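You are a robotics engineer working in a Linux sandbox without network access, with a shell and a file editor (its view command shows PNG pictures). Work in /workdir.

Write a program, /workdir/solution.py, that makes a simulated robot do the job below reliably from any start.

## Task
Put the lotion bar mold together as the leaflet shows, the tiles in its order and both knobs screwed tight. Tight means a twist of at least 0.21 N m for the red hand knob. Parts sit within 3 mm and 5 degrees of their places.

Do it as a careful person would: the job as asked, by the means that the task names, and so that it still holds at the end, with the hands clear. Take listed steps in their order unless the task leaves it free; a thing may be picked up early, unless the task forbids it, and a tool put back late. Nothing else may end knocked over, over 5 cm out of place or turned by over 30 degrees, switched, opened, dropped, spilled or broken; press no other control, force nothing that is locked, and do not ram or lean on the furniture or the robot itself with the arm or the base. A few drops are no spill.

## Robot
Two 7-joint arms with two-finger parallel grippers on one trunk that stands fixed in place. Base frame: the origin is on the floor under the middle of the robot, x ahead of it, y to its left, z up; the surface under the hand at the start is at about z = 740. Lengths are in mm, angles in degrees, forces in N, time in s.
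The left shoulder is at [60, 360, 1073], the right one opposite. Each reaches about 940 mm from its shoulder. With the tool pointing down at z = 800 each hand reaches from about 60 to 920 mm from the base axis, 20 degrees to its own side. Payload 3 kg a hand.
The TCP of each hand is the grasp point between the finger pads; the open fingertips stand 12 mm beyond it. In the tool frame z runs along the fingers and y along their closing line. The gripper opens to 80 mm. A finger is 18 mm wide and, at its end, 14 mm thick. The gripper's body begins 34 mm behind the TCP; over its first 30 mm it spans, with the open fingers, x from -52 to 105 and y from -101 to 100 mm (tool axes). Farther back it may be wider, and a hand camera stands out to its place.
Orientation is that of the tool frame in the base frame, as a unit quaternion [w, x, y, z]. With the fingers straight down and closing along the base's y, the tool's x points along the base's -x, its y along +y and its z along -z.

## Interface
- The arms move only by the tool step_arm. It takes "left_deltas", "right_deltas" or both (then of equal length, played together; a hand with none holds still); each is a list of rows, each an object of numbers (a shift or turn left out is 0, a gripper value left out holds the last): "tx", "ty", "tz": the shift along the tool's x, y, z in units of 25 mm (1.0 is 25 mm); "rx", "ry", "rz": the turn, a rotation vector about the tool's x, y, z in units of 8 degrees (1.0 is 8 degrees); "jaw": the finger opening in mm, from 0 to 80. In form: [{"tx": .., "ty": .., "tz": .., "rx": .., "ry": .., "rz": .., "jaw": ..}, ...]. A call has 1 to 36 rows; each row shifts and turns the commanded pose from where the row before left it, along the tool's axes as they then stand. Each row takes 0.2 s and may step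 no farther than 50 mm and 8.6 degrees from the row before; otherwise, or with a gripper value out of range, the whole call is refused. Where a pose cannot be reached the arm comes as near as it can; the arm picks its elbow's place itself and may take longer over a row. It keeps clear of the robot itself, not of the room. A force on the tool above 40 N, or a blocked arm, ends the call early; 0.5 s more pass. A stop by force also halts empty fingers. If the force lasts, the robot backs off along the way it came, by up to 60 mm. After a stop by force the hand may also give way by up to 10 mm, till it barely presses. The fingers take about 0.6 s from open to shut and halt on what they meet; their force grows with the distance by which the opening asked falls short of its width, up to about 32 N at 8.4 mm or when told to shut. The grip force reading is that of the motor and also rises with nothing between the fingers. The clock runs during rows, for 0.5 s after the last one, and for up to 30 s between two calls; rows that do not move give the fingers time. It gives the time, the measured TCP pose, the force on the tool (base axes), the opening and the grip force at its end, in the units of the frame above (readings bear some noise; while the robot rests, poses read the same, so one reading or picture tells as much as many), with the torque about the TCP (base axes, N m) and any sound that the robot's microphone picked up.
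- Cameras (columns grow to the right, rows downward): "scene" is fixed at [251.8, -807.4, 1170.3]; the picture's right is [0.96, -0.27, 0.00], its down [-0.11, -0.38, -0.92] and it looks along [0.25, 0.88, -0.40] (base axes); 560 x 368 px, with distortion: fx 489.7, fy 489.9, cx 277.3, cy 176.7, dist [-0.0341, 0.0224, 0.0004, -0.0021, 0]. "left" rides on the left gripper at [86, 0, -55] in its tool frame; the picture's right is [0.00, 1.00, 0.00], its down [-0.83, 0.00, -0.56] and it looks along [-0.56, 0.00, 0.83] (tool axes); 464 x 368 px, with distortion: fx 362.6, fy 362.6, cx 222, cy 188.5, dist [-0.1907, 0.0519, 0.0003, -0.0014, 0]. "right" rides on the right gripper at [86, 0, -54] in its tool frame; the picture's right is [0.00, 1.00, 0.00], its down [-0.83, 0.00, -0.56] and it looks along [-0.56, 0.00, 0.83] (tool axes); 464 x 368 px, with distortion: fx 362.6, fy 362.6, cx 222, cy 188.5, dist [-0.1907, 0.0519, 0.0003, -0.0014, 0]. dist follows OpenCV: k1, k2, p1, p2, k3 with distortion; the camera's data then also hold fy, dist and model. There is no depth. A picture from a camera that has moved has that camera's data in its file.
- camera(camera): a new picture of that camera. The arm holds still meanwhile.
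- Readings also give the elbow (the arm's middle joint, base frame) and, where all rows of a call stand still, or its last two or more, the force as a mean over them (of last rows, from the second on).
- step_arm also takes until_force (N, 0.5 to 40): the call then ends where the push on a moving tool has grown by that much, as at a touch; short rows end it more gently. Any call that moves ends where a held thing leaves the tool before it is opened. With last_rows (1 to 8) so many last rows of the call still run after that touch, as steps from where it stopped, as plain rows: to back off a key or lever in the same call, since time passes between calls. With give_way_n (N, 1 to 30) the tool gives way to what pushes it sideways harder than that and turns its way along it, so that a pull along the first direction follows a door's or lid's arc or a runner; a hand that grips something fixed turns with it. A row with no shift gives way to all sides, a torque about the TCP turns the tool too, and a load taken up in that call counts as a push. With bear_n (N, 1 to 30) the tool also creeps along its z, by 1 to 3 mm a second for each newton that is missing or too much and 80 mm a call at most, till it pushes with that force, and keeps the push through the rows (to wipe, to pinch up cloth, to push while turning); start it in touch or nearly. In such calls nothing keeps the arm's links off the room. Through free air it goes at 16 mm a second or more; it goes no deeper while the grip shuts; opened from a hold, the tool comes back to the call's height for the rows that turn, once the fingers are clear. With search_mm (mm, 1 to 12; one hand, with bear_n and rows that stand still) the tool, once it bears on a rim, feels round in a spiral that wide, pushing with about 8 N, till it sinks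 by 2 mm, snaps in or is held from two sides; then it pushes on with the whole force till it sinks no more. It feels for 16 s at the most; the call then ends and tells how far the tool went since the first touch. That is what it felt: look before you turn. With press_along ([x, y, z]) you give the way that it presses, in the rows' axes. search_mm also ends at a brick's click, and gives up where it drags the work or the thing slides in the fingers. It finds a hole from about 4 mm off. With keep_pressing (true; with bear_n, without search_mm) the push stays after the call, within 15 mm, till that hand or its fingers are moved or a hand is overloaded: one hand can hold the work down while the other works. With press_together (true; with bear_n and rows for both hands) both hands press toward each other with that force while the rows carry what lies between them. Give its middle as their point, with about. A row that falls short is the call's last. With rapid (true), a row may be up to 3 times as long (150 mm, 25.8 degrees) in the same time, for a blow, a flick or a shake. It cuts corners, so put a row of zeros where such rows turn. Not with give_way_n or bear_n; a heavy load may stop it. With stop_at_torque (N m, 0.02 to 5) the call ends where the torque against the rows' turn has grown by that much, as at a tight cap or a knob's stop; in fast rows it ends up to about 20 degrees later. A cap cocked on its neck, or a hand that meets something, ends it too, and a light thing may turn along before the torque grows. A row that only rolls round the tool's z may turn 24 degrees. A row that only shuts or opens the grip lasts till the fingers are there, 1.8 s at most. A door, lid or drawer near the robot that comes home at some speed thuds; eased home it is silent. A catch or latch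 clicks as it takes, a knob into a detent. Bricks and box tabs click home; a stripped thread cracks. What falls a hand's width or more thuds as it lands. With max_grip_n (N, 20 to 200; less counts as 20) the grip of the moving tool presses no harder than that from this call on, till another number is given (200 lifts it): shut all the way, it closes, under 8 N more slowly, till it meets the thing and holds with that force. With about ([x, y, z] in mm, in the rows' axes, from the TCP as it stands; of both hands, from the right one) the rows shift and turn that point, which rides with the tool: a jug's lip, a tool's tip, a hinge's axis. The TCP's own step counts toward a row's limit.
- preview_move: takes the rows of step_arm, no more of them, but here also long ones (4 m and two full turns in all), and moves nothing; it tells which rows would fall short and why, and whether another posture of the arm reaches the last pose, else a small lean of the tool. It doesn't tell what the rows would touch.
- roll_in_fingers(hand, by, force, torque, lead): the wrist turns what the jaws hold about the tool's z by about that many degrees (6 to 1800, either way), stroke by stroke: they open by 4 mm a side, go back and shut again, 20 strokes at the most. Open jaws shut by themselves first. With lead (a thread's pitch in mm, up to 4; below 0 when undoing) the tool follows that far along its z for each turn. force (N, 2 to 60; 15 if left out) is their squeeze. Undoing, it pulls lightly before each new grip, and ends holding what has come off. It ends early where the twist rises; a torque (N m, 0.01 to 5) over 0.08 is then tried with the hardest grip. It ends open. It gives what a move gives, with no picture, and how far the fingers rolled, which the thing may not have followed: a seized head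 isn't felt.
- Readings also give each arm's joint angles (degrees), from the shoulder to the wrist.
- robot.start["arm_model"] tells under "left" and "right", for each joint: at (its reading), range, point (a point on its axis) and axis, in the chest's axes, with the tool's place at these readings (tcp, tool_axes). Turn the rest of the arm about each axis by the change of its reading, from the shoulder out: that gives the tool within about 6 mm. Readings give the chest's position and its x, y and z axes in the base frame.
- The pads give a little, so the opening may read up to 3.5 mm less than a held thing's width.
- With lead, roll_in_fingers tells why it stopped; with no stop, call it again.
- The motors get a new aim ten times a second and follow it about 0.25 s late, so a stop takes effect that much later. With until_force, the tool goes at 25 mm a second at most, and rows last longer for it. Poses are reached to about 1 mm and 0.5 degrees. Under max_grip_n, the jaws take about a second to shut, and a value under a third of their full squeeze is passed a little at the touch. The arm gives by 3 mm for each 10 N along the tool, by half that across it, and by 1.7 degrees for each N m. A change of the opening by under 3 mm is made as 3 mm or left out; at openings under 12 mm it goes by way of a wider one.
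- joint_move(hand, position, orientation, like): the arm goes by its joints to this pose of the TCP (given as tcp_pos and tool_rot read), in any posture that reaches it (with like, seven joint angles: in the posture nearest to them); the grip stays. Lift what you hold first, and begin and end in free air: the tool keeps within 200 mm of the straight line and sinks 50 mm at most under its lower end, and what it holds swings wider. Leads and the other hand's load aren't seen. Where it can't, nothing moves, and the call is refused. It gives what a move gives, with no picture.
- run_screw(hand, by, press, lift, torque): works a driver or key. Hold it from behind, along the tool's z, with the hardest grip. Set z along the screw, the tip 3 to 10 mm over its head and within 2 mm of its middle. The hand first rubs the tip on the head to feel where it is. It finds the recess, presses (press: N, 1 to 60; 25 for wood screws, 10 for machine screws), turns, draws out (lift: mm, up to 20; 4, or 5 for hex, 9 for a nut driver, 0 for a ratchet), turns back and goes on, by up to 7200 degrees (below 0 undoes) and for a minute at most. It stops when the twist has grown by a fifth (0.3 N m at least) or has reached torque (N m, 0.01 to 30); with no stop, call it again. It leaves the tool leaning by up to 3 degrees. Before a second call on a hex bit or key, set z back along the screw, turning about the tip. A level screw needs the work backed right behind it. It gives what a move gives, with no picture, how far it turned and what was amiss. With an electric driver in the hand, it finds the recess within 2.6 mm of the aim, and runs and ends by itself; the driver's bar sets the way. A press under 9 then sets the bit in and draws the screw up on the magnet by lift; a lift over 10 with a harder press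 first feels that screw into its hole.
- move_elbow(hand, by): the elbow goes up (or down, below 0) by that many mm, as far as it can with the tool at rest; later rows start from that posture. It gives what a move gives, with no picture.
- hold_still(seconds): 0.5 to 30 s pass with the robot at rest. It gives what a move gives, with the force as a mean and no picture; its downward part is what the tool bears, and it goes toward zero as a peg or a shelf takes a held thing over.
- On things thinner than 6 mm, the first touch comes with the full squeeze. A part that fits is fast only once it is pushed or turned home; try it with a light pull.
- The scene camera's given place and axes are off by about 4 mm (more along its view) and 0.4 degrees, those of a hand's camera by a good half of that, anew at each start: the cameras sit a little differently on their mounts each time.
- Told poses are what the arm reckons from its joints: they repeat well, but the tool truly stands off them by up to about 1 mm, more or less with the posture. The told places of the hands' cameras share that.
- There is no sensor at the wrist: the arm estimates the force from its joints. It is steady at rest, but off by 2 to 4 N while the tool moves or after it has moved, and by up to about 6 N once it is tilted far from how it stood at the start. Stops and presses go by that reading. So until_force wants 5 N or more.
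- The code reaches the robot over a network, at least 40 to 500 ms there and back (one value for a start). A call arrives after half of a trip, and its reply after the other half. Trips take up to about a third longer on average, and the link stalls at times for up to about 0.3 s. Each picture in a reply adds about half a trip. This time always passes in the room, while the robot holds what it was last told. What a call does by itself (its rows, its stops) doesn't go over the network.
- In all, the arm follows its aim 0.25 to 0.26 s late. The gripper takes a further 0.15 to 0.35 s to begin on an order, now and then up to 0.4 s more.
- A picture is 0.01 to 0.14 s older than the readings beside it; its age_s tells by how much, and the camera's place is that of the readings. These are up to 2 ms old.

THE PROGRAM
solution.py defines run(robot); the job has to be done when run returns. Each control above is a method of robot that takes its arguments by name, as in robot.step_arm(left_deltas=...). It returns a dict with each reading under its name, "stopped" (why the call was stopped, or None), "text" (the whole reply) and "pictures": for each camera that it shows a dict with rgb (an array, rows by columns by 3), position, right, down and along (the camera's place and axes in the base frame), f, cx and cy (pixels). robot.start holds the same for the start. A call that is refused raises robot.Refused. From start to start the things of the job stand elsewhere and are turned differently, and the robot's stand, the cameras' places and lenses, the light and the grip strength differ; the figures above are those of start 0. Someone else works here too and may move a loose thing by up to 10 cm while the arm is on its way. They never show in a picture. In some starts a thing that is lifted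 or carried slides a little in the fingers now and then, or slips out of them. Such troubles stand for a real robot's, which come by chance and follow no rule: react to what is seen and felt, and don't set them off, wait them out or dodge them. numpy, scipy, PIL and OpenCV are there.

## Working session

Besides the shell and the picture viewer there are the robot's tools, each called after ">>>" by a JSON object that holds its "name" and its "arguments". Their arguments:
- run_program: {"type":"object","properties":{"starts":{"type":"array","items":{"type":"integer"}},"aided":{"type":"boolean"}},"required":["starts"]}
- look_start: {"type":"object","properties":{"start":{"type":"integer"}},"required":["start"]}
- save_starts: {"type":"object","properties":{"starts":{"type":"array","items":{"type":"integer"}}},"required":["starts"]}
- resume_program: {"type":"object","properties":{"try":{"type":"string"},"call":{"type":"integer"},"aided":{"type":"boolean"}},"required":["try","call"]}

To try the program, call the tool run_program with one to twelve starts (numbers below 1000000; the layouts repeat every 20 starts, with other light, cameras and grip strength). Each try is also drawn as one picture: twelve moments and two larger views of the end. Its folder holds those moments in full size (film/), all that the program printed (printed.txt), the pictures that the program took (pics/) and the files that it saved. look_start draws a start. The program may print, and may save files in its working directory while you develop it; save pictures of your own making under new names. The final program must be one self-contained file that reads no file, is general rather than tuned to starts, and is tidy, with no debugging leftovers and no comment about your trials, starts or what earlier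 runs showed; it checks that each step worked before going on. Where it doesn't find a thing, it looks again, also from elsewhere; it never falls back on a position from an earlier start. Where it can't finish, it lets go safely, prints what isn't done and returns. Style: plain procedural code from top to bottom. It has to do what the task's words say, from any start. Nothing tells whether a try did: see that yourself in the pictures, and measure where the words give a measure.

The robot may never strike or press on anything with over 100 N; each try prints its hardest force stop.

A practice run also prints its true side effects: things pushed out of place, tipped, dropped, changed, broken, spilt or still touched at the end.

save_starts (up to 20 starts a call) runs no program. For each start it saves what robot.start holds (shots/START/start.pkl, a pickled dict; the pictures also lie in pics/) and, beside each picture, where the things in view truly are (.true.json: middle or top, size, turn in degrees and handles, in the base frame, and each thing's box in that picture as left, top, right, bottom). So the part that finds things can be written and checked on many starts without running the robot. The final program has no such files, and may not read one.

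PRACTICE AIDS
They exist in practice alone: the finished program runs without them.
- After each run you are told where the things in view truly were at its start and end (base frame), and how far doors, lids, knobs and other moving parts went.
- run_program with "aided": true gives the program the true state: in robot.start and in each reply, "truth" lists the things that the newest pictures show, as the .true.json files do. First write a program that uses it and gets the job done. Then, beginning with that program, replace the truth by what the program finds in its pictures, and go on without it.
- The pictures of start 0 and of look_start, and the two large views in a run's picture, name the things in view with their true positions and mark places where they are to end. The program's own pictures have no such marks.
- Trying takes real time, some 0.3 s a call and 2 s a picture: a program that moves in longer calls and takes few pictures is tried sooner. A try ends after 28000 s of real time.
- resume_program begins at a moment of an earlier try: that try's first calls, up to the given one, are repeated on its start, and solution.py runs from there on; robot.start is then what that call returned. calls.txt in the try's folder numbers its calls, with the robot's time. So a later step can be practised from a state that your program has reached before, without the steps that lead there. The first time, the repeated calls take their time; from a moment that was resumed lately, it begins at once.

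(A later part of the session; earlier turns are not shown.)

```bash
cd /workdir && cat src/c_fit* src/d_find*
```

```text
# ---------------------------------------------------------------- pictures and edge fitting

MOUNT = shift(85.7, 0, -54.6) @ turn(y=-34.26) @ turn(z=90)
SLACK = 0.8


def make_view(picture, opening, mount, gain=1.0):
    """A hand camera's picture with the poses of the tool and the camera."""
    told = np.eye(4)
    told[:3, :3] = Rotation.from_matrix(np.c_[picture["right"], picture["down"], picture["along"]]).as_matrix()
    told[:3, 3] = picture["position"]
    tool = told @ inverse(MOUNT)
    rgb = np.asarray(picture["rgb"], np.float32)
    smooth = cv2.GaussianBlur(rgb, (0, 0), 0.7)
    hsv = cv2.cvtColor(smooth * np.float32(gain) / 255, cv2.COLOR_RGB2HSV)
    return {"picture": picture, "rgb": rgb, "smooth": smooth, "hsv": hsv, "tool": tool, "camera": tool @ mount,
            "opening": opening, "focal": np.array([picture["f"], picture["fy"]]),
            "centre": np.array([picture["cx"], picture["cy"]]), "dist": np.array(picture["dist"], float)}


def project(view, points):
    """Pixels of points; those that are out of sight come to lie far outside the picture."""
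    local = apply(inverse(view["camera"]), points)
    depth = np.maximum(local[..., 2], 1e-3)
    x, y = np.clip(local[..., 0] / depth, -1.5, 1.5), np.clip(local[..., 1] / depth, -1.5, 1.5)
    k1, k2, p1, p2, k3 = view["dist"]
    r2 = x * x + y * y
    radial = 1 + r2 * (k1 + r2 * (k2 + r2 * k3))
    bent = np.stack([x * radial + 2 * p1 * x * y + p2 * (r2 + 2 * x * x),
                     y * radial + p1 * (r2 + 2 * y * y) + 2 * p2 * x * y], -1)
    bent[local[..., 2] < 5] = 9
    return bent * view["focal"] + view["centre"]


def on_level(view, pixels, z):
    """Where the sight lines of pixels meet the level z."""
    matrix = np.array([[view["focal"][0], 0, view["centre"][0]], [0, view["focal"][1], view["centre"][1]], [0, 0, 1]])
    plain = cv2.undistortPoints(np.asarray(pixels, float).reshape(-1, 1, 2), matrix, view["dist"]).reshape(-1, 2)
    rays = np.c_[plain, np.ones(len(plain))] @ view["camera"][:3, :3].T
    eye = view["camera"][:3, 3]
    return eye + rays * ((z - eye[2]) / rays[:, 2:])


def in_picture(view, pixels, margin):
    height, width = view["rgb"].shape[:2]
    return ((pixels >= margin) & (pixels <= [width - 1 - margin, height - 1 - margin])).all(-1)


def sample(image, pixels):
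    """The image's values at an array of rows by columns of pixels."""
    pixels = pixels.astype(np.float32)
    return cv2.remap(image, pixels[..., 0], pixels[..., 1], cv2.INTER_LINEAR, borderMode=cv2.BORDER_REPLICATE)


def hidden(view, points, form, pose, grow):
    """Which points the shape at this pose hides from the camera."""
    back = inverse(pose)
    start = apply(back, points)
    way = apply(back, view["camera"][:3, 3]) - start
    way[np.abs(way) < 1e-9] = 1e-9
    covered = np.zeros(len(start), bool)
    for box in form["boxes"]:
        a, b = (box[:, 0] - grow - start) / way, (box[:, 1] + grow - start) / way
        enter, leave = np.minimum(a, b).max(1), np.maximum(a, b).min(1)
        covered |= (enter < leave) & (leave > 0) & (enter < 1)
    return covered


def in_sight(view, points, others, margin=3):
    """Which points lie in the picture, clear of the fingers and of the other (shape, pose) pairs."""
    clear = in_picture(view, project(view, points), margin)
    for form, pose in [(finger_shape(view["opening"]), view["tool"]), *others]:
        clear[clear] = ~hidden(view, points[clear], form, pose, form["margin"])
    return clear


def edge_probes(view, form, pose, others, reach):
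    """Edge points in sight, how the pixel across the edge changes with them, and the contrast across."""
    points = apply(pose, form["points"])
    keep = in_sight(view, points, others, 4)
    keep[keep] = ~hidden(view, points[keep], form, pose, -0.05)
    sight = apply(inverse(pose), view["camera"][:3, 3]) - form["points"]
    keep &= ((form["facing"] * sight).sum(1) >= 0) & ((form["also"] * sight).sum(1) >= 0)
    points, along = points[keep], form["along"][keep] @ pose[:3, :3].T
    pixels = project(view, points)
    slope = np.stack([(project(view, points + 0.1 * axis) - pixels) / 0.1 for axis in np.eye(3)], -1)
    tangent = np.einsum("nij,nj->ni", slope, along)
    size = np.linalg.norm(tangent, axis=1)
    tangent /= np.maximum(size, 1e-9)[:, None]
    normal = tangent[:, ::-1] * [1, -1]
    offsets = np.arange(-reach - 0.5, reach + 0.6, 0.5)
    probes = {"points": points, "pixels": pixels, "slope": np.einsum("ni,nij->nj", normal, slope), "offsets": offsets[1:-1],
              "contrast": np.zeros((len(points), len(offsets) - 2))}
    if len(points):
        across = pixels[:, None] + offsets[:, None] * normal[:, None]
        colours = sum(sample(view["smooth"], across + t * tangent[:, None]) for t in (-1.2, 0, 1.2)) / 3
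        change = colours[:, 2:] - colours[:, :-2]
        grey = change.mean(-1)
        tint = np.linalg.norm(change - grey[..., None], axis=-1)
        probes["contrast"] = np.hypot(grey, 1.5 * tint) / (colours[:, 1:-1].mean(-1) + 40)
        probes["contrast"] *= (size > 0.25 * np.linalg.norm(slope[:, 0], axis=1))[:, None]
    return probes


def nearest_edges(probes, spread):
    """For each probe the offset in pixels of the edge that it sees best, and a weight."""
    contrast, offsets = probes["contrast"], probes["offsets"]
    middle = contrast[:, 1:-1]
    peak = (middle >= contrast[:, :-2]) & (middle > contrast[:, 2:]) & (middle > 0.015)
    score = peak * np.sqrt(middle) * np.exp(-0.5 * (offsets[1:-1] / spread) ** 2)
    best, rows = score.argmax(1), np.arange(len(contrast))
    before, at, after = contrast[rows, best], contrast[rows, best + 1], contrast[rows, best + 2]
    fine = np.clip(0.5 * (before - after) / np.minimum(before - 2 * at + after, -1e-9), -1, 1)
    return offsets[best + 1] + 0.5 * fine, peak[rows, best] * at ** 2 / (at ** 2 + 0.04 ** 2)


def pose_slopes(probes, frame):
    """Pixels across each edge for a mm of shift along, and a degree of turn about, the frame's axes."""
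    turning = np.radians(np.cross(probes["points"] - frame[:3, 3], probes["slope"]))
    return np.c_[probes["slope"] @ frame[:3, :3], turning @ frame[:3, :3]]


def best_step(views, form, pose, frame, others, search):
    """The step, of those up to search along the frame's axes, that lays most edges on edges."""
    slopes = np.abs(np.vstack([pose_slopes(edge_probes(view, form, pose, others, 1), frame) for view in views]))
    if len(slopes) < 10:
        return np.zeros(6)
    sway = np.percentile(slopes, 95, axis=0) * search
    counts = np.ceil(sway / 1.5)
    while np.prod(2 * counts + 1) > 12000:
        counts[counts.argmax()] -= 1
    steps = np.array(list(itertools.product(*[np.linspace(-s, s, 2 * int(n) + 1) * (n > 0)
                                               for s, n in zip(search, counts)])))
    coarseness = max(1.0, (sway / np.maximum(counts, 1)).max())
    reach = int(min(60, (slopes @ search).max())) + 2
    score = np.zeros(len(steps))
    for view in views:
        probes = edge_probes(view, form, pose, others, reach)
        value = ndimage.gaussian_filter1d(probes["contrast"] / (probes["contrast"] + 0.08), coarseness, axis=1)
        for row, slope in zip(value, pose_slopes(probes, frame)):
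            score += np.interp(steps @ slope, probes["offsets"], row)
    return steps[score.argmax()]


def stepped(pose, step):
    return pose @ shift(*step[:3]) @ turn(*step[3:])


def fit(views, form, guess, others, search, freedom, pivot=np.eye(4), slack=0.01):
    """The pose near guess at which the shape's edges lie on the pictures' edges, and the share that do.

    search and freedom are three shifts and three turns along the axes of pivot, a pose on the
    shape: how far to look, and how far the pose is likely to be from the guess. slack is how far
    each camera is likely to be from its told place; the pose is the one that the last view shows.
    """
    frame, back, drifts = guess @ pivot, inverse(pivot), np.zeros((len(views), 3))
    stiffness = 1 / np.r_[freedom, [slack] * drifts.size] ** 2
    if search is not None:
        frame = stepped(frame, best_step(views, form, guess, frame, others, np.array(search, float)))
    for spread in (3.0, 2.2, 1.6, 1.2, 1.0, 1.0):
        local = inverse(guess @ pivot) @ frame
        matrix, pull = np.diag(stiffness), -stiffness * np.r_[local[:3, 3], rotation_vector(local), drifts.ravel()]
        hits = []
        for view, drift, own in zip(views, drifts, np.eye(len(views))):
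            probes = edge_probes(view, form, shift(*drift) @ frame @ back, others, int(2 * spread) + 1)
            offset, weight = nearest_edges(probes, spread)
            hits += list((np.abs(offset) < 1.0) & (weight > 0.3))
            weight = 0.1 * weight / (1 + (2 * offset / spread) ** 2) ** 2
            slopes = np.c_[pose_slopes(probes, shift(*drift) @ frame), np.kron(own, probes["slope"])]
            matrix = matrix + slopes.T @ (slopes * weight[:, None])
            pull = pull + slopes.T @ (weight * offset)
        if len(hits) < 12:
            return guess, 0.0
        step = np.linalg.solve(matrix, pull)
        frame, drifts = stepped(frame, step[:6]), drifts + step[6:].reshape(-1, 3)
    return shift(*drifts[-1]) @ frame @ back, float(np.mean(hits))


def camera_mount(views):
    """Where the camera truly sits on the hand, from pictures of its own open fingers; MOUNT if they don't show."""
    alone = [dict(view, tool=shift(z=-1000), camera=MOUNT) for view in views]
    seen, share = fit(alone, finger_marks(views[0]["opening"]), np.eye(4), (), search=(8, 8, 8, 0, 0, 0),
                      freedom=(9, 9, 9, 0.33, 0.33, 0.33))
    return inverse(seen) @ MOUNT if share > 0.5 else MOUNT


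# ---------------------------------------------------------------- finding things by their colours

TABLE = 740.0
BOARD_TOP = TABLE + 10.5
CELL = 2.0
FIELD = np.stack(np.meshgrid(np.arange(260, 940, CELL), np.arange(-540, 720, CELL), indexing="ij"), -1)

# hue, its tolerance, least and most saturation
COLOURS = {"yellow": (51, 14, 0.45, 1), "orange": (20, 8, 0.53, 1), "pink": (330, 19, 0.17, 0.55),
           "purple": (266, 24, 0.22, 1), "green": (131, 28, 0.22, 1), "red": (1, 11, 0.3, 1),
           "teal": (184, 16, 0.25, 1), "blue": (212, 11, 0.22, 0.7), "wood": (31, 10, 0.18, 0.6),
           "pale": (0, 180, 0, 0.21), "dark": (0, 180, 0, 0.25)}
TILE_COLOURS = ("yellow", "orange", "pink", "purple", "green")
ROW_LEVEL, ROW_PITCH = TABLE + 42, 25.0
# how high over the board a part's origin lies in stock, its outline from above, and the level at which that shows
RESTS = {"frame": (11.7, (296, 78), 18), "wall": (0, (236, 8), 44), "end": (0, (92, 8), 38), "divider": (0, (92, 4), 38),
         "tile": (-5, (54, 34), 7), "knob": (-5, (26, 26), 10)}
# the ways in which the small parts may lie
LIES = {"tile": [turn(x=a) @ turn(z=b) for a, b in ((0, 0), (18, 0), (-18, 0), (18, 90), (-18, 90), (90, 0), (90, 90))],
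        "knob": [turn(x=a) @ turn(z=b) for a in (0, 52, 90, 180) for b in (0, 30)]}


def white_balance(views):
    """Gains that turn the pictures' nearly grey pixels grey and even out their brightness."""
    pixels = np.vstack([view["smooth"][::4, ::4].reshape(-1, 3) for view in views])
    brightness = np.median(pixels.max(1)) / 150
    pixels = pixels[(pixels.min(1) > 60) & (pixels.max(1) < 245)]
    gain = np.ones(3)
    for limit in (0.2, 0.12, 0.08):
        balanced = pixels * gain
        grey = pixels[np.ptp(balanced, axis=1) < limit * balanced.max(1)]
        if len(grey) > 100:
            gain = np.median(grey.mean(1, keepdims=True) / grey, axis=0)
    return gain / brightness


def colour_map(view, colour):
    """How well each pixel goes with a colour, from 0 to 1."""
    hue, saturation, value = np.moveaxis(view["hsv"], -1, 0)
    middle, tolerance, least, most = COLOURS[colour]
    inside = (np.abs(wrapped(hue - middle)) <= tolerance) & (saturation >= least) & (saturation <= most)
    return np.float32(inside * {"pale": value, "dark": np.clip(2.8 - 5 * value, 0, 1)}.get(colour, 1))


def overhead(views, colour, z, others, pictures=None):
    """A map of the field at the level z: how well each cell goes with a colour, or what these pictures show there."""
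    points = np.dstack([FIELD, np.full(FIELD.shape[:2], z)])
    total, weight = np.zeros((2, *FIELD.shape[:2]), np.float32)
    for view, picture in zip(views, pictures or [colour_map(view, colour) for view in views]):
        eye = view["camera"][:3, 3]
        below = eye + (points[::3, ::3] - eye) * (eye[2] - TABLE) / (eye[2] - z)
        seen = in_sight(view, below.reshape(-1, 3), others).reshape(below.shape[:2])
        seen = ndimage.binary_erosion(seen).repeat(3, 0).repeat(3, 1)[:len(points), :points.shape[1]]
        nearness = seen * (300 / np.linalg.norm(points - eye, axis=-1)) ** 4
        total += nearness * sample(picture, project(view, points))
        weight += nearness
    return total / np.maximum(weight, 1e-6)


def rectangles(picture, size, window, count):
    """The best places (score, x, y, yaw) of a rectangle, less its window, that stands out in a map."""
    inner, hole = (tuple(int(side / CELL) // 2 * 2 + 1 for side in sides) for sides in (size, window))
    outer = (inner[0] + 6, inner[1] + 6)
    rows, columns = np.nonzero(picture > 0.1)
    if not len(rows):
        return []
    middle = np.array([rows.min() + rows.max(), columns.min() + columns.max()]) / 2
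    half = int(np.hypot(np.ptp(rows), np.ptp(columns)) / 2) + 8
    reach, places = np.array(outer) * 2 // 3, []
    for yaw in np.arange(0, 180, np.clip(400 / size[0], 2, 10)):
        axes = turn(z=yaw)[:2, :2]
        warp = np.c_[axes, middle - axes @ [half, half]]
        turned = cv2.warpAffine(picture, warp[::-1], (2 * half, 2 * half), flags=cv2.INTER_LINEAR | cv2.WARP_INVERSE_MAP)
        whole, face, gap = (cv2.boxFilter(turned, -1, sides, normalize=False) for sides in (outer, inner, hole))
        area = float(np.prod(inner) - np.prod(hole))
        score = (face - gap) / area - (whole - face + gap) / float(np.prod(outer) - area)
        for _ in range(count):
            _, best, _, peak = cv2.minMaxLoc(score)
            places.append((best, *(FIELD[0, 0] + CELL * (warp @ (*peak, 1))), yaw))
            cv2.rectangle(score, peak - reach, peak + reach, 0, -1)
    kept = []
    for place in sorted(places, reverse=True):
        offsets = [turn(z=-other[3])[:2, :2] @ np.subtract(place[1:3], other[1:3]) for other in kept]
        if place[0] > 0.08 and all((np.abs(offset) > np.add(size, 16) / 2).any() for offset in offsets):
            kept.append(place)
    return kept[:count]


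def colour_share(views, kind, colour, pose, others):
    """The share of a part's body that shows its colour, where it is in sight."""
    points = apply(pose, SHAPES[kind]["inner"][::1 + len(SHAPES[kind]["inner"]) // 400])
    shown = [sample(colour_map(view, colour), project(view, points)[None])[0][in_sight(view, points, others)] > 0
             for view in views]
    shown = np.concatenate(shown)
    return shown.mean() if len(shown) > 10 else 0.0


def find_board(views):
    blue = ndimage.binary_opening(overhead(views, "blue", BOARD_TOP, ()) > 0.5, iterations=2)
    labels, count = ndimage.label(ndimage.binary_dilation(blue, iterations=8))
    if count == 0:
        return None
    largest = labels == 1 + np.bincount(labels.ravel())[1:].argmax()
    (x, y), (first, second), yaw = cv2.minAreaRect(np.float32(FIELD[blue & largest]))
    return flat_pose(x, y, BOARD_TOP, yaw + 90 * (second > first))


def read_leaflet(views):
    """The leaflet's pose, and the tiles' colours from left to right in its picture from above."""
    for view in views:
        spots = []
        for colour in TILE_COLOURS:
            _, _, stats, centres = cv2.connectedComponentsWithStats(np.uint8(colour_map(view, colour)))
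            large = 1 + np.argsort(-stats[1:, cv2.CC_STAT_AREA])[:5]
            spots.append([(*on_level(view, centres[i], ROW_LEVEL)[0], colour) for i in large
                          if stats[i, cv2.CC_STAT_AREA] > 60 and in_picture(view, centres[i], 22)])
        for row in itertools.product(*spots):
            row = sorted(row, key=lambda spot: -spot[1])
            places = np.array([spot[:3] for spot in row])
            step = (places[4] - places[0]) / 4
            if abs(length(step) - ROW_PITCH) < 3 and np.abs(np.diff(places, axis=0) - step).max() < 4:
                pose = flat_pose(*places.mean(0), np.degrees(np.arctan2(step[1], step[0])))
                return pose @ turn(x=60) @ shift(-102, -49, 0), [spot[3] for spot in row]
    return None, None


def find_parts(views, kind, colour, count, others):
    """The poses of up to count parts of a kind that lie as in stock, the likeliest first."""
    (height, size, level), found = RESTS[kind], []
    picture = overhead(views, colour, BOARD_TOP + level, others)
    for score, x, y, yaw in rectangles(picture, size, WINDOW if kind == "frame" else (0, 0), count + 3):
        pose, share = fit(views, SHAPES[kind], flat_pose(x, y, BOARD_TOP + height, yaw), others,
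                          search=(6, 6, 12, 0, 0, 0), freedom=(5, 5, 5, 1, 1, 3))
        likely = score > 0.55 or (score > 0.35 and share > 0.55) if kind in LIES else share > 0.48
        if likely and colour_share(views, kind, colour, pose, others) > 0.6:
            found.append((score * share, pose))
    return [pose for _, pose in sorted(found, key=lambda pair: -pair[0])[:count]]


def silhouette(view, others):
    """The pixels that the (shape, pose) pairs cover."""
    drawn = np.zeros(view["rgb"].shape[:2], np.uint8)
    for form, pose in others:
        for box in form["boxes"]:
            pixels = project(view, apply(pose, skin(box + (-1, 1), 40)))
            cv2.fillConvexPoly(drawn, cv2.convexHull(np.int32(pixels)), 1)
    return drawn > 0


def clues(view, colour, things):
    """A picture that is 1 where a colour shows for no known reason, 0 where it may have one, and below 0 elsewhere."""
    alike = ("pale", "dark") if colour in ("pale", "dark") else (colour,)
    known = obstacles([thing for thing in things if thing["colour"] in alike or thing["kind"] == "leaflet"])
    explained = silhouette(view, known + [(finger_shape(view["opening"]), view["tool"])])
    shown, value = colour_map(view, colour) > 0, view["hsv"][..., 2]
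    mat = shown & ~explained & ~silhouette(view, obstacles([thing for thing in things if thing["kind"] == "board"]))
    if colour == "pale" and mat.any():
        explained |= mat & (value < 1.2 * np.percentile(value[mat], 70))
    return cv2.GaussianBlur(np.float32(np.where(shown, ~explained, -0.5)), (0, 0), 1.0)


def box_faces(kind):
    """Points on the faces of the box round a part, from its middle, and the outward area that each stands for."""
    size, points, areas = np.ptp(SHAPES[kind]["points"], axis=0), [], []
    for axis, side in itertools.product(np.eye(3), (-1, 1)):
        counts = np.where(axis, 1, np.minimum(np.ceil(size / 8), 14)).astype(int)
        grid = np.stack(np.meshgrid(*[(np.arange(n) + 0.5) / n - 0.5 for n in counts]), -1).reshape(-1, 3)
        points.append((grid + side * axis / 2) * size)
        areas.append(np.tile(side * axis * size.prod() / (size @ axis) / len(grid), (len(grid), 1)))
    return np.vstack(points), np.vstack(areas)


def rolled(kind, pose, angle):
    """A part's pose, turned about its length."""
    return pose @ shift(*MIDDLE[kind]) @ turn(x=angle) @ inverse(shift(*MIDDLE[kind]))


def covering(views, pictures, kind, guess):
    """The pose at which a part's outline best covers the clues, by random search round guess, and the area gained."""
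    (points, areas), random, size = box_faces(kind), np.random.default_rng(0), RESTS[kind][1][0]
    places, turns = apply(guess, [MIDDLE[kind]] * 8), Rotation.from_matrix([guess[:3, :3]] * 8)
    spread = np.array([10, 10, 10, 30, 1200 / size, 1200 / size]) * (np.arange(200) >= 8)[:, None]
    for narrowing in 0.8 ** np.arange(13):
        steps, parents = random.normal(size=(200, 6)) * spread * narrowing, np.arange(200) % 8
        places = places[parents] + steps[:, :3]
        turns = turns[parents] * Rotation.from_rotvec(steps[:, 3:], degrees=True)
        spots, outward = (np.einsum("nij,kj->nki", turns.as_matrix(), vectors) for vectors in (points, areas))
        spots, gains = spots + places[:, None], np.zeros(200)
        for view, picture in zip(views, pictures):
            sight, pixels = view["camera"][:3, 3] - spots, project(view, spots)
            seen = np.maximum((sight * outward).sum(-1), 0) / np.linalg.norm(sight, axis=-1) * in_picture(view, pixels, 0)
            gains += (seen * sample(picture, pixels)).sum(1)
        gains -= 100 * len(views) * np.maximum(TABLE - spots[..., 2].min(1), 0)
        best = np.argsort(-gains)[:8]
        places, turns = places[best], turns[best]
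    pose = shift(*places[0])
    pose[:3, :3] = turns[0].as_matrix()
    return pose @ inverse(shift(*MIDDLE[kind])), gains.max()


def best_fits(views, kind, colour, guesses, others, search):
    """A part's poses from these guesses, each with how well it fits, the best first."""
    results = []
    for guess in guesses:
        pose, share = fit(views, SHAPES[kind], guess, others, search, (6, 8, 8, 15, 8, 8), shift(*MIDDLE[kind]), SLACK)
        results.append((pose, share * colour_share(views, kind, colour, pose, others)))
    return sorted(results, key=lambda result: -result[1])


def fallen_pose(views, things, kind, colour, guess):
    """The pose round guess of a larger part that lies or leans anyhow, and how well it fits."""
    views = [view for view in views if in_picture(view, project(view, apply(guess, [MIDDLE[kind]])), 0)]
    if not views:
        return guess, 0.0
    pictures, others = [clues(view, colour, things) for view in views], obstacles(things)
    rough, _ = max((covering(views, pictures, kind, rolled(kind, guess, angle)) for angle in (0, 90)),
                   key=lambda result: result[1])
    guesses = [rolled(kind, rough, angle) for angle in range(0, 360, 30)]
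    guesses = [shift(z=max(0, BOARD_TOP - bottom(kind, pose))) @ pose for pose in guesses]
    results = best_fits(views, kind, colour, guesses, others, (3, 12, 12, 15, 0, 0))[:3] + [(guess, 0.0), (rough, 0.0)]
    guesses = [rolled(kind, pose, angle) for pose, _ in results for angle in (0, 180)]
    pose, _ = best_fits(views, kind, colour, guesses, others, (6, 3, 3, 8, 0, 0))[0]
    guesses = [rolled(kind, pose, angle) for angle in (0, -8, 8)]
    return best_fits(views, kind, colour, guesses, others, (1.5, 3, 3, 4, 1, 1))[0]


def fallen_poses(views, things, kind, colour):
    """Poses at which a larger part may lie or lean, the likeliest first."""
    pictures = [np.maximum(clues(view, colour, things), 0) for view in views]
    outlines = ((296, 78), WINDOW) if kind == "frame" else ((PLATES[kind][0], 30), (0, 0))
    places = [(*place, level) for level in (BOARD_TOP + 12, BOARD_TOP + 45)
              for place in rectangles(overhead(views, colour, level, (), pictures), *outlines, 2)]
    results = [fallen_pose(views, things, kind, colour, flat_pose(x, y, level - MIDDLE[kind][2], yaw))
               for _, x, y, yaw, level in sorted(places, reverse=True)[:3]]
    return [pose for pose, share in sorted(results, key=lambda result: -result[1]) if share > 0.4]
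```

```bash
cd /workdir && cat src/e_arm* src/f_room* src/g_grip*
```

```text
# ---------------------------------------------------------------- moving an arm
# An arm's poses are kept as its camera reckons them; "aim" is the pose last commanded.

DOWN = turn(y=180)
SIDE = {"left": 1, "right": -1}
OPEN = 80.0


def tool_pose(x, y, z, yaw=0.0, tilt=0.0):
    """Fingers down. At yaw 0 the camera is on the robot's side; tilt raises it."""
    return flat_pose(x, y, z, yaw) @ turn(y=tilt) @ DOWN


def take_reading(arm, reply):
    hand = arm["hand"]
    w, x, y, z = reply[hand + "_tool_rot"]
    arm["pose"] = shift(*(reply[hand + "_tcp_pos"] + arm["offset"]))
    arm["pose"][:3, :3] = Rotation.from_quat([x, y, z, w]).as_matrix()
    arm["opening"], arm["force"] = reply[hand + "_width"], np.array(reply[hand + "_ft_force"])
    arm["joints"], arm["stopped"] = reply[hand + "_joint angles"], reply["stopped"]


def new_arm(robot, hand):
    told = make_view(robot.start["pictures"][hand], OPEN, MOUNT)["tool"][:3, 3]
    arm = {"robot": robot, "hand": hand, "offset": told - robot.start[hand + "_tcp_pos"], "mount": MOUNT,
           "gain": 1.0, "load": None, "held": None}
    take_reading(arm, robot.start)
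    arm["aim"] = arm["pose"]
    return arm


def between(start, goal, pace):
    """Poses from start to goal, at most pace mm and 8 degrees apart."""
    step = difference(goal, start)
    count = max(1, int(np.ceil(max(length(step[:3]) / pace, length(step[3:]) / 8))))
    return [nudged(start, step * (i + 1) / count) for i in range(count)]


def rows_through(poses):
    rows = []
    for here, there in zip(poses, poses[1:]):
        local = inverse(here) @ there
        values = np.r_[local[:3, 3] / 25, rotation_vector(local) / 8]
        rows.append(dict(zip(("tx", "ty", "tz", "rx", "ry", "rz"), values.tolist())))
    return rows


def move(arm, *path, jaw=None, pace=40.0, rest=1, **options):
    """Sets the fingers, moves through the poses, then rests for some rows. Tells whether the tool got there."""
    poses = [arm["aim"]] * (1 if jaw is None else 2)
    for goal in path:
        if not np.allclose(goal, poses[-1]):
            poses += between(poses[-1], goal, pace)
    rows = rows_through(poses) + [{} for _ in range(max(rest, len(poses) == 1))]
    if jaw is not None:
        rows[0] = {"jaw": float(jaw)}
    for first in range(0, len(rows), 36):
        take_reading(arm, arm["robot"].step_arm(**{arm["hand"] + "_deltas": rows[first:first + 36]}, **options))
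        miss = difference(arm["pose"], poses[min(first + 36, len(poses) - 1)])
        if arm["stopped"] or length(miss[:3]) > 6 or length(miss[3:]) > 3:
            arm["aim"] = arm["pose"]
            return False
    arm["aim"] = nudged(poses[-1], 0.5 * miss)
    return True


def look(arm):
    picture = arm["robot"].camera(camera=arm["hand"])["pictures"][arm["hand"]]
    return make_view(picture, arm["opening"], arm["mount"], arm["gain"])


# ---------------------------------------------------------------- reach and room for the hand

FLOOR, HOVER, HIGH = TABLE + 72, TABLE + 110, TABLE + 220
UPPER_ARM, FOREARM, REACH = 327.0, 393.0, 700.0


def skin(box, spacing):
    """Points on the faces of a box."""
    axes = [np.linspace(low, high, 2 + int((high - low) // spacing)) for low, high in np.reshape(box, (3, 2))]
    points = np.stack(np.meshgrid(*axes), -1).reshape(-1, 3)
    return points[((points == points.min(0)) | (points == points.max(0))).any(1)]


FINGER = np.vstack([skin((-9, 9, 0, 14.5, -6, FINGERTIP), 3)]
                   + [skin((-10, 10, 6, 16 + 0.66 * (-6 - z), z, z + 1), 4) for z in (-10, -14, -18, -22, -28)])
PALM = np.vstack([skin((-22, 22, -101, 101, -70, -34), 7), skin((-53, -22, -40, 40, -70, -44), 7),
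                  skin((22, 112, -25, 25, -70, -50), 7), skin((-60, 112, -101, 101, -130, -70), 20),
                  skin((-60, 60, -60, 60, -260, -130), 20)])


def hand_points(opening):
    finger = FINGER + (0, opening / 2, 0)
    return np.vstack([finger, finger * (1, -1, 1), PALM])


def room(points, others, ground=TABLE):
    """The least distance, up to 30 mm, from points to the ground and the other (shape, pose) pairs."""
    least = min(30.0, points[:, 2].min() - ground)
    for form, pose in others:
        local, boxes = apply(inverse(pose), points), form["boxes"]
        near = local[((local > boxes[:, :, 0].min(0) - 30) & (local < boxes[:, :, 1].max(0) + 30)).all(1), None]
        if len(near):
            out = np.maximum(boxes[:, :, 0] - near, near - boxes[:, :, 1])
            least = min(least, (np.linalg.norm(np.maximum(out, 0), axis=2) + np.minimum(out.max(2), 0)).min())
    return least


def bearing(hand, tool):
    """The direction from the shoulder in which the wrist is at the middle of its range."""
    return np.degrees(np.arctan2(tool[1, 3] - 360 * SIDE[hand], tool[0, 3] - 60)) - 45 * SIDE[hand]


def wrist_turn(hand, tool, about=0.0):
    """How far the wrist is turned from the middle of its range."""
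    return about + wrapped(np.degrees(np.arctan2(-tool[0, 1], tool[1, 1])) - bearing(hand, tool) - about)


def cross(a, b):
    return np.array([a[1] * b[2] - a[2] * b[1], a[2] * b[0] - a[0] * b[2], a[0] * b[1] - a[1] * b[0]])


def posture(hand, tool):
    """How far the arm stretches to hold the tool at a pose with its elbow up, and about which joint angles it has."""
    side, fingers = SIDE[hand], tool[:3, 2]
    flange = tool[:3, 3] - 207 * fingers - (60, 360 * side, 1073)
    forearm = flange * (1, 1, 0) - (0, 0, 300)
    for _ in range(3):
        hinge = cross(forearm, fingers)
        hinge /= max(length(hinge), 1e-9)
        wrist = flange - 88 * cross(hinge, -fingers)
        stretch, azimuth = length(wrist), np.arctan2(wrist[1], wrist[0])
        rise = np.arcsin(wrist[2] / stretch)
        upper, lower = (np.arccos(np.clip((stretch ** 2 + a * a - b * b) / (2 * stretch * a), -1, 1))
                        for a, b in ((UPPER_ARM, FOREARM), (FOREARM, UPPER_ARM)))
        drop = lower - rise + 0.21
        forearm = np.array([np.cos(drop) * np.cos(azimuth), np.cos(drop) * np.sin(azimuth), -np.sin(drop)])
    level = np.array([-np.sin(azimuth), np.cos(azimuth), 0])
    joints = [-side * azimuth, 1.315 - rise - upper, 0, upper + lower + 0.467,
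              -side * np.arctan2(cross(level, hinge) @ forearm, level @ hinge), np.arccos(np.clip(forearm @ fingers, -1, 1)),
              side * np.arctan2(cross(tool[:3, 1], hinge) @ fingers, tool[:3, 1] @ hinge)]
    joints = np.degrees(joints)
    joints[6] = wrapped(joints[6] + 45) - 45
    return stretch, joints


def effort(hand, tool):
    """A cost for holding the tool at a pose: infinite out of reach, where the strain passes 1."""
    stretch, joints = posture(hand, tool)
    strain = max(0.0, (stretch - REACH) / 60 + 1, (joints[0] - 40) / 17, (joints[3] - 155) / 15,
                 (abs(joints[4]) - 20) / 50, (abs(joints[6] + 45) - 90) / 60)
    return np.inf if strain > 1 else 3 * strain ** 2 + abs(joints[6] + 45) / 90


def obstacles(things, *but):
    return [(SHAPES[thing["kind"]], thing["pose"]) for thing in things if not any(thing is one for one in but)]


def raised(pose, z):
    return shift(z=max(0.0, z - pose[2, 3])) @ pose


def route(job, arm, goal):
    """The lowest way to goal that keeps hand and load clear and the wrist within its range."""
    points = hand_points(arm["opening"])[::4]
    if arm["load"]:
        points = np.vstack([points, apply(arm["held"], SHAPES[arm["load"]["kind"]]["points"][::4])])
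    others = obstacles(job["things"], arm["load"])
    lowest = FLOOR - min((points @ pose[2, :3]).min() for pose in (arm["aim"], goal))
    best = (-np.inf,)
    for back, rise in itertools.product((0, 60, 120, 180), (0, 25, 50, 100)):
        first, last = raised(arm["aim"], lowest + rise), raised(goal, lowest + rise)
        yaws = [bearing(arm["hand"], pose) + wrist_turn(arm["hand"], pose, about)
                for pose, about in ((first, SIDE[arm["hand"]] * (arm["joints"][6] + 45)), (last, 0))]
        middle = nudged(first, np.r_[last[:3, 3] - first[:3, 3], 0, 0, yaws[1] - yaws[0]] / 2)
        way = [first, *([shift(-back) @ pose for pose in (first, middle, last)] if back else [middle]), last]
        space = min(room(apply(pose, points), others) for a, b in zip(way, way[1:]) for pose in between(a, b, 20))
        best = max(best, (space, way), key=lambda pair: pair[0])
        if space > 16:
            break
    return best[1] + [goal]


def swing(arm, goal):
    """Rises, and goes by the joints to high over goal, which also brings the elbow back over the arm's line."""
    hand, goal = arm["hand"], raised(goal, HIGH)
    if arm["aim"][2, 3] < HIGH - 10:
        move(arm, raised(arm["aim"], HIGH), rest=0)
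    x, y, z, w = Rotation.from_matrix(goal[:3, :3]).as_quat().tolist()
    try:
        take_reading(arm, arm["robot"].joint_move(hand=hand, position=(goal[:3, 3] - arm["offset"]).tolist(),
                                                  orientation=[w, x, y, z], like=posture(hand, goal)[1].tolist()))
    except arm["robot"].Refused:
        return
    arm["aim"] = arm["pose"]


def go(job, arm, goal):
    if arm["load"] is None and (max(arm["pose"][2, 3], goal[2, 3]) > HIGH + 40 or abs(arm["joints"][2]) > 30):
        swing(arm, goal)
    return move(arm, *route(job, arm, goal))


def park(job, arm):
    rest = tool_pose(400, 380 * SIDE[arm["hand"]], 1060)
    if length(difference(arm["pose"], rest)[:3]) > 20:
        go(job, arm, rest)


def travel(job, arm, goal, jaw=None):
    """Takes the other arm out of the way unless it holds something, and this one to goal; there it sets the fingers."""
    for other in job["arms"]:
        if other is not arm and other["load"] is None:
            park(job, other)
    return go(job, arm, goal) and (jaw is None or abs(arm["opening"] - jaw) < 3 or move(arm, jaw=jaw))


# ---------------------------------------------------------------- choosing a grip
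# A grip is the tool's pose in the part's frame.

# the middle of a pair of faces with y across them, their distance, and half their sides
PINCHES = {"tile": [(shift(z=6) @ turn(z=90), 54, (17, 6)), (shift(z=6), 34, (27, 6))],
           "wall": [(shift(z=22), 8, (118, 22))], "end": [(shift(z=19), 8, (46, 19))],
           "divider": [(shift(z=19), 4, (46, 19))], "frame": [(shift(0, y, 4), 12, (100, 4)) for y in (-33, 33)],
           "knob": [(shift(z=12) @ turn(z=a), 32, (8, 5)) for a in range(0, 180, 30)]}
# along the tool's x, the best first: the camera has to see a tile's far edge and the end of the frame's window
OFFSETS = {"tile": (-2, 2, -6, 6, -10, 12, -16), "wall": (0,), "end": (0, -16, 16), "divider": (0, -8, 8), "frame": (36,),
           "knob": (0, -4, 4)}
PAD = np.array([(x, 0, z) for x in np.linspace(-8, 8, 5) for z in np.arange(-7.75, FINGERTIP, 0.5)])
TIP = np.array([(x, 0, FINGERTIP) for x in (-9, 9)])
PICK_GAP, RELEASE_GAP = 8.5, 6.0
HAND_OVER = (480, 0, TABLE + 260)


def grips(part):
    """Grips that the part offers as it lies, each with its cost, the cheapest first."""
    kind, found = part["kind"], []
    ground = bottom(kind, part["pose"])
    for (pinch, width, half), flip, angle in itertools.product(PINCHES[kind], (0, 180), np.arange(0, 360, 7.5)):
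        square = turn(z=flip) @ turn(y=angle) @ DOWN
        tool = part["pose"] @ pinch @ square
        tilt = 180 - lean(tool)
        if abs(tool[2, 1]) > 0.5 or tilt > 58:
            continue
        for offset, back in itertools.product(OFFSETS[kind], np.arange(-3.75, half[1] + 16, 1.5)):
            local = square @ shift(offset, 0, -back)
            grip = pinch @ local
            touching = (np.abs(apply(local, PAD)[:, ::2]) < half).all(1)
            cover = touching.mean() * 360 / (4 * min(half[0], 9) * min(half[1], 10))
            if cover > 0.3 and apply(part["pose"] @ grip, TIP)[:, 2].min() > ground + 1:
                cost = 9 * (1 - cover) + abs(offset - OFFSETS[kind][0]) / 8 + tilt / 10 - back / 20
                found.append({"cost": cost, "grip": grip, "width": width})
    return sorted(found, key=lambda one: one["cost"])


def crowding(tool, opening, others):
    """A cost for the hand's nearness to other things: infinite where it would touch."""
    space = room(apply(shift(z=2) @ tool, hand_points(min(opening, OPEN))), others)
    return np.inf if space < 0.8 else max(0.0, 4 - space) ** 2 / 2


def seat_plan(job, part, seat, limit):
    """The cheapest way, under limit, to take the part to its seat in one grip."""
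    others, best = obstacles(job["things"], part), {"cost": limit}
    seats = [seat @ turn(z=a) for a in range(0, 360, 30 if part["kind"] == "knob" else 180)]
    for one in grips(part):
        if one["cost"] >= best["cost"]:
            break
        if lean(one["grip"]) < (160 if part["kind"] == "knob" else 145):
            continue
        start, near = part["pose"] @ one["grip"], None
        for arm, turned in itertools.product(job["arms"], seats):
            end = job["base"]["pose"] @ turned @ one["grip"]
            cost = one["cost"] + effort(arm["hand"], start) + effort(arm["hand"], end) + part["trouble"][arm["hand"]]
            if cost < best["cost"] and near is None:
                near = crowding(start, one["width"] + PICK_GAP, others)
            if cost < best["cost"] and cost + near < best["cost"]:
                cost += near + crowding(end, one["width"] + RELEASE_GAP, others)
                if cost < best["cost"]:
                    best = dict(one, cost=cost, arm=arm, part=part, seat=turned)
    return best if "arm" in best else None


def edge_grip(part, about, along, askew=0.0, tilt=0.0, back=0.0):
    """The grip across a fallen plate's edges; askew and tilt lean the fingers from its normal toward the vertical."""
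    (_, thickness, height), up = PLATES[part["kind"]], (part["pose"] @ about)[2, :3]
    square = about @ shift(along, 0, height / 2) @ turn(x=90 * np.sign(up[1]))
    x, y, z = -(part["pose"] @ square)[2, :3]
    roll, pitch = -askew * np.arctan2(y, z), tilt * np.arcsin(x)
    depth = height / 2 * abs(np.sin(roll)) + thickness / 2 * np.cos(roll) - 0.3 - back
    return square @ turn(x=np.degrees(roll)) @ turn(y=np.degrees(pitch)) @ shift(z=depth - FINGERTIP), abs(np.degrees(roll))


def hand_over_plan(job, part, seat):
    """The cheapest way to pinch a fallen plate by its edges near one end, for the other hand to take by its faces.

    Each hand can hold a plate upright by only one of its ends.
    """
    (_, thickness, height), others, best = PLATES[part["kind"]], obstacles(job["things"], part), {"cost": np.inf}
    for about, (giver, taker), back in itertools.product((turn(), turn(z=180)), itertools.permutations(job["arms"]), (0, -3)):
        grip, take = edge_grip(part, about, 40, back=back)[0], about @ shift(-8, 0, height - 6) @ turn(y=-30) @ turn(x=180)
        start = part["pose"] @ grip
        if np.sign((part["pose"] @ about)[2, 1]) == SIDE[giver["hand"]] or lean(start) < 150:
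            continue
        first = back + effort(giver["hand"], start) + crowding(start, height + PICK_GAP, others) + part["trouble"][giver["hand"]]
        for turned in (seat, seat @ turn(z=180)):
            end = job["base"]["pose"] @ turned @ take
            cost = first + effort(taker["hand"], end) + crowding(end, thickness + RELEASE_GAP, others)
            if cost < best["cost"]:
                best = {"cost": cost, "arm": giver, "part": part, "grip": grip, "width": height,
                        "shown": flat_pose(*HAND_OVER, 180) @ about @ grip,
                        "then": {"arm": taker, "part": part, "grip": take, "width": thickness, "seat": turned}}
    return best if "arm" in best else None


def clearing_plan(job, part):
    """The cheapest way to pinch a fallen plate anyhow and set it down clear; one that is upside down is left to topple."""
    height, others, best = PLATES[part["kind"]][2], obstacles(job["things"], part), {"cost": np.inf}
    choices = [dict(one, attitude=turn(x=22 * (lean(one["grip"]) < 140))) for one in grips(part)[:150]]
    for about, along, askew, tilt, back in itertools.product((turn(), turn(z=180)), (0, -18, 18, 40, -40),
                                                             (0, 0.5, 1), (0, 1), (-3, 0, 1.5)):
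        grip, angle = edge_grip(part, about, along, askew, tilt, back)
        cost = 3 + back + (angle / 15) ** 2 + (180 - lean(part["pose"] @ grip)) / 10 + abs(along) / 30
        if angle < 70:
            choices.append({"cost": cost, "grip": grip, "width": height, "attitude": turn()})
    for one, arm in itertools.product(choices, job["arms"]):
        start = part["pose"] @ one["grip"]
        cost = 15 + one["cost"] + effort(arm["hand"], start) + part["trouble"][arm["hand"]]
        if cost < best["cost"]:
            cost += crowding(start, one["width"] + PICK_GAP, others)
        if cost < best["cost"]:
            best = dict(one, cost=cost, arm=arm, part=part, seat=None)
    return best if "arm" in best else None


def pressing(job, part, spot, way=(0, 0, 0)):
    """The least cost, and the arm and tool pose, for putting the shut fingers on a spot of a part and moving that way."""
    others = obstacles(job["things"], part)
    tools = [tool_pose(*spot + (0, 0, FINGERTIP), heading(part["pose"]) + yaw) for yaw in range(0, 360, 45)]
    return min(((sum(effort(arm["hand"], pose) + crowding(pose, 0, others) for pose in (tool, shift(*way) @ tool)), arm, tool)
                for arm, tool in itertools.product(job["arms"], tools)), key=lambda option: option[0])


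def drag_plan(job, part, seat, last):
    """The shortest free way, other than the last, to drag a larger part to where it can be gripped; else the longest."""
    kind, best = part["kind"], None
    others = obstacles([thing for thing in job["things"] if "stand" not in thing["kind"]], part, job["board"])
    points = apply(part["pose"], SHAPES[kind]["inner"])
    depth = min(room(points, others, 0), 1.5)
    for far, angle in itertools.product((15, 30, 45, 70, 100), range(0, 360, 45)):
        way = far * turn(z=heading(part["pose"]) + angle)[:3, 0]
        on_board = (np.abs(apply(inverse(job["board"]["pose"]), points.mean(0) + way)[:2]) < (320, 150)).all()
        if way @ last > 0.9 * far * length(last) or not on_board:
            continue
        if any(room(points + way * k / 6, others, 0) < depth - 1.5 for k in range(1, 7)):
            continue
        middle = points[np.linalg.norm(points - points.mean(0) - way / far, axis=1).argmin()]
        top = points[np.linalg.norm((points - middle)[:, :2], axis=1) < 12, 2].max() + 1.5
        cost, arm, tool = pressing(job, part, np.r_[middle[:2], top], way)
        if cost < np.inf:
            best, there = {"arm": arm, "part": part, "tool": tool, "way": way}, dict(part, pose=shift(*way) @ part["pose"])
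            after = dict(job, things=[there if thing is part else thing for thing in job["things"]])
            if clearing_plan(after, there) if kind in PLATES else seat_plan(after, there, seat, 6):
                break
    return best


def laid_down(kind, grip, attitude, level):
    """The tool's pose over the origin, turned by attitude from straight down, when the part that it holds touches the level."""
    return shift(z=level - bottom(kind, attitude @ DOWN @ inverse(grip))) @ attitude @ DOWN


def regrip_plan(job, part):
    """The cheapest way to set the part down on a free spot, upright or at least a quarter turn nearer to it."""
    kind, others, best = part["kind"], obstacles(job["things"], part), {"cost": np.inf}
    wanted = 90 if lean(part["pose"]) > 135 else 0
    for one in grips(part):
        if one["cost"] >= best["cost"]:
            break
        start, points = part["pose"] @ one["grip"], hand_points(one["width"])
        cost, arm = min(((effort(arm["hand"], start) + part["trouble"][arm["hand"]], arm) for arm in job["arms"]),
                        key=lambda pair: pair[0])
        ends = []
        for tilt in np.arange(-40, 61, 2.5):
            tool = laid_down(kind, one["grip"], turn(y=tilt), 0)
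            if (points @ tool[2, :3]).min() + tool[2, 3] > 2:
                ends.append(((lean(tool @ inverse(one["grip"])) - wanted) ** 2 / (10 if wanted else 20), tilt))
        short, tilt = min(ends, default=(np.inf, 0))
        cost += one["cost"] + short
        if cost < best["cost"]:
            cost += crowding(start, one["width"] + PICK_GAP, others)
        if cost < best["cost"]:
            best = dict(one, cost=cost, arm=arm, part=part, seat=None, attitude=turn(y=tilt))
    return best if "arm" in best else None


def free_spot(job, arm, attitude):
    """The tool's pose at which the load rests on the board with room around both; a plate, within both hands' reach."""
    part, grip = arm["load"], inverse(arm["held"])
    hands = SIDE if part["kind"] in PLATES else [arm["hand"]]
    others = obstacles(job["things"], part, job["board"])
    tool = laid_down(part["kind"], grip, attitude, BOARD_TOP)
    x, y = (tool @ arm["held"])[:2, 3]
    halo, spots = skin((-40, 40, -40, 40, BOARD_TOP + 3, BOARD_TOP + 3), 8), []
    for u, v in itertools.product(range(-280, 281, 20), range(-110, 111, 20)):
        place = shift(*apply(job["board"]["pose"], (u, v, 0))[:2])
        cost = (30 - room(apply(place, halo), others, 0)) / 3 + length(place[:2, 3] - part["pose"][:2, 3]) / 150
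        for yaw in range(0, 360, 30):
            goal = place @ turn(z=yaw) @ shift(-x, -y) @ tool
            spots.append((cost + sum(effort(hand, goal) for hand in hands), goal))
    points = np.vstack([hand_points(min(arm["opening"] + 25, OPEN)), apply(arm["held"], SHAPES[part["kind"]]["inner"])])
    spots = [goal for cost, goal in sorted(spots, key=lambda spot: spot[0]) if cost < np.inf]
    return next((goal for goal in spots if room(apply(goal, points), others) > 9), spots[0])


def vacant_stand(job, part):
    """The nearest stand for a part of this kind that no other part is in or on, or None."""
    def distance(one, other):
        return length(difference(one["pose"], other["pose"])[:2])
    rest = [thing for thing in job["things"] if thing["colour"] and thing is not part]
    stands = [thing for thing in job["things"] if thing["kind"] == part["kind"] + " stand"
              and all(distance(thing, other) > 40 for other in rest)]
    return min(stands, key=lambda stand: distance(stand, part), default=None)
```

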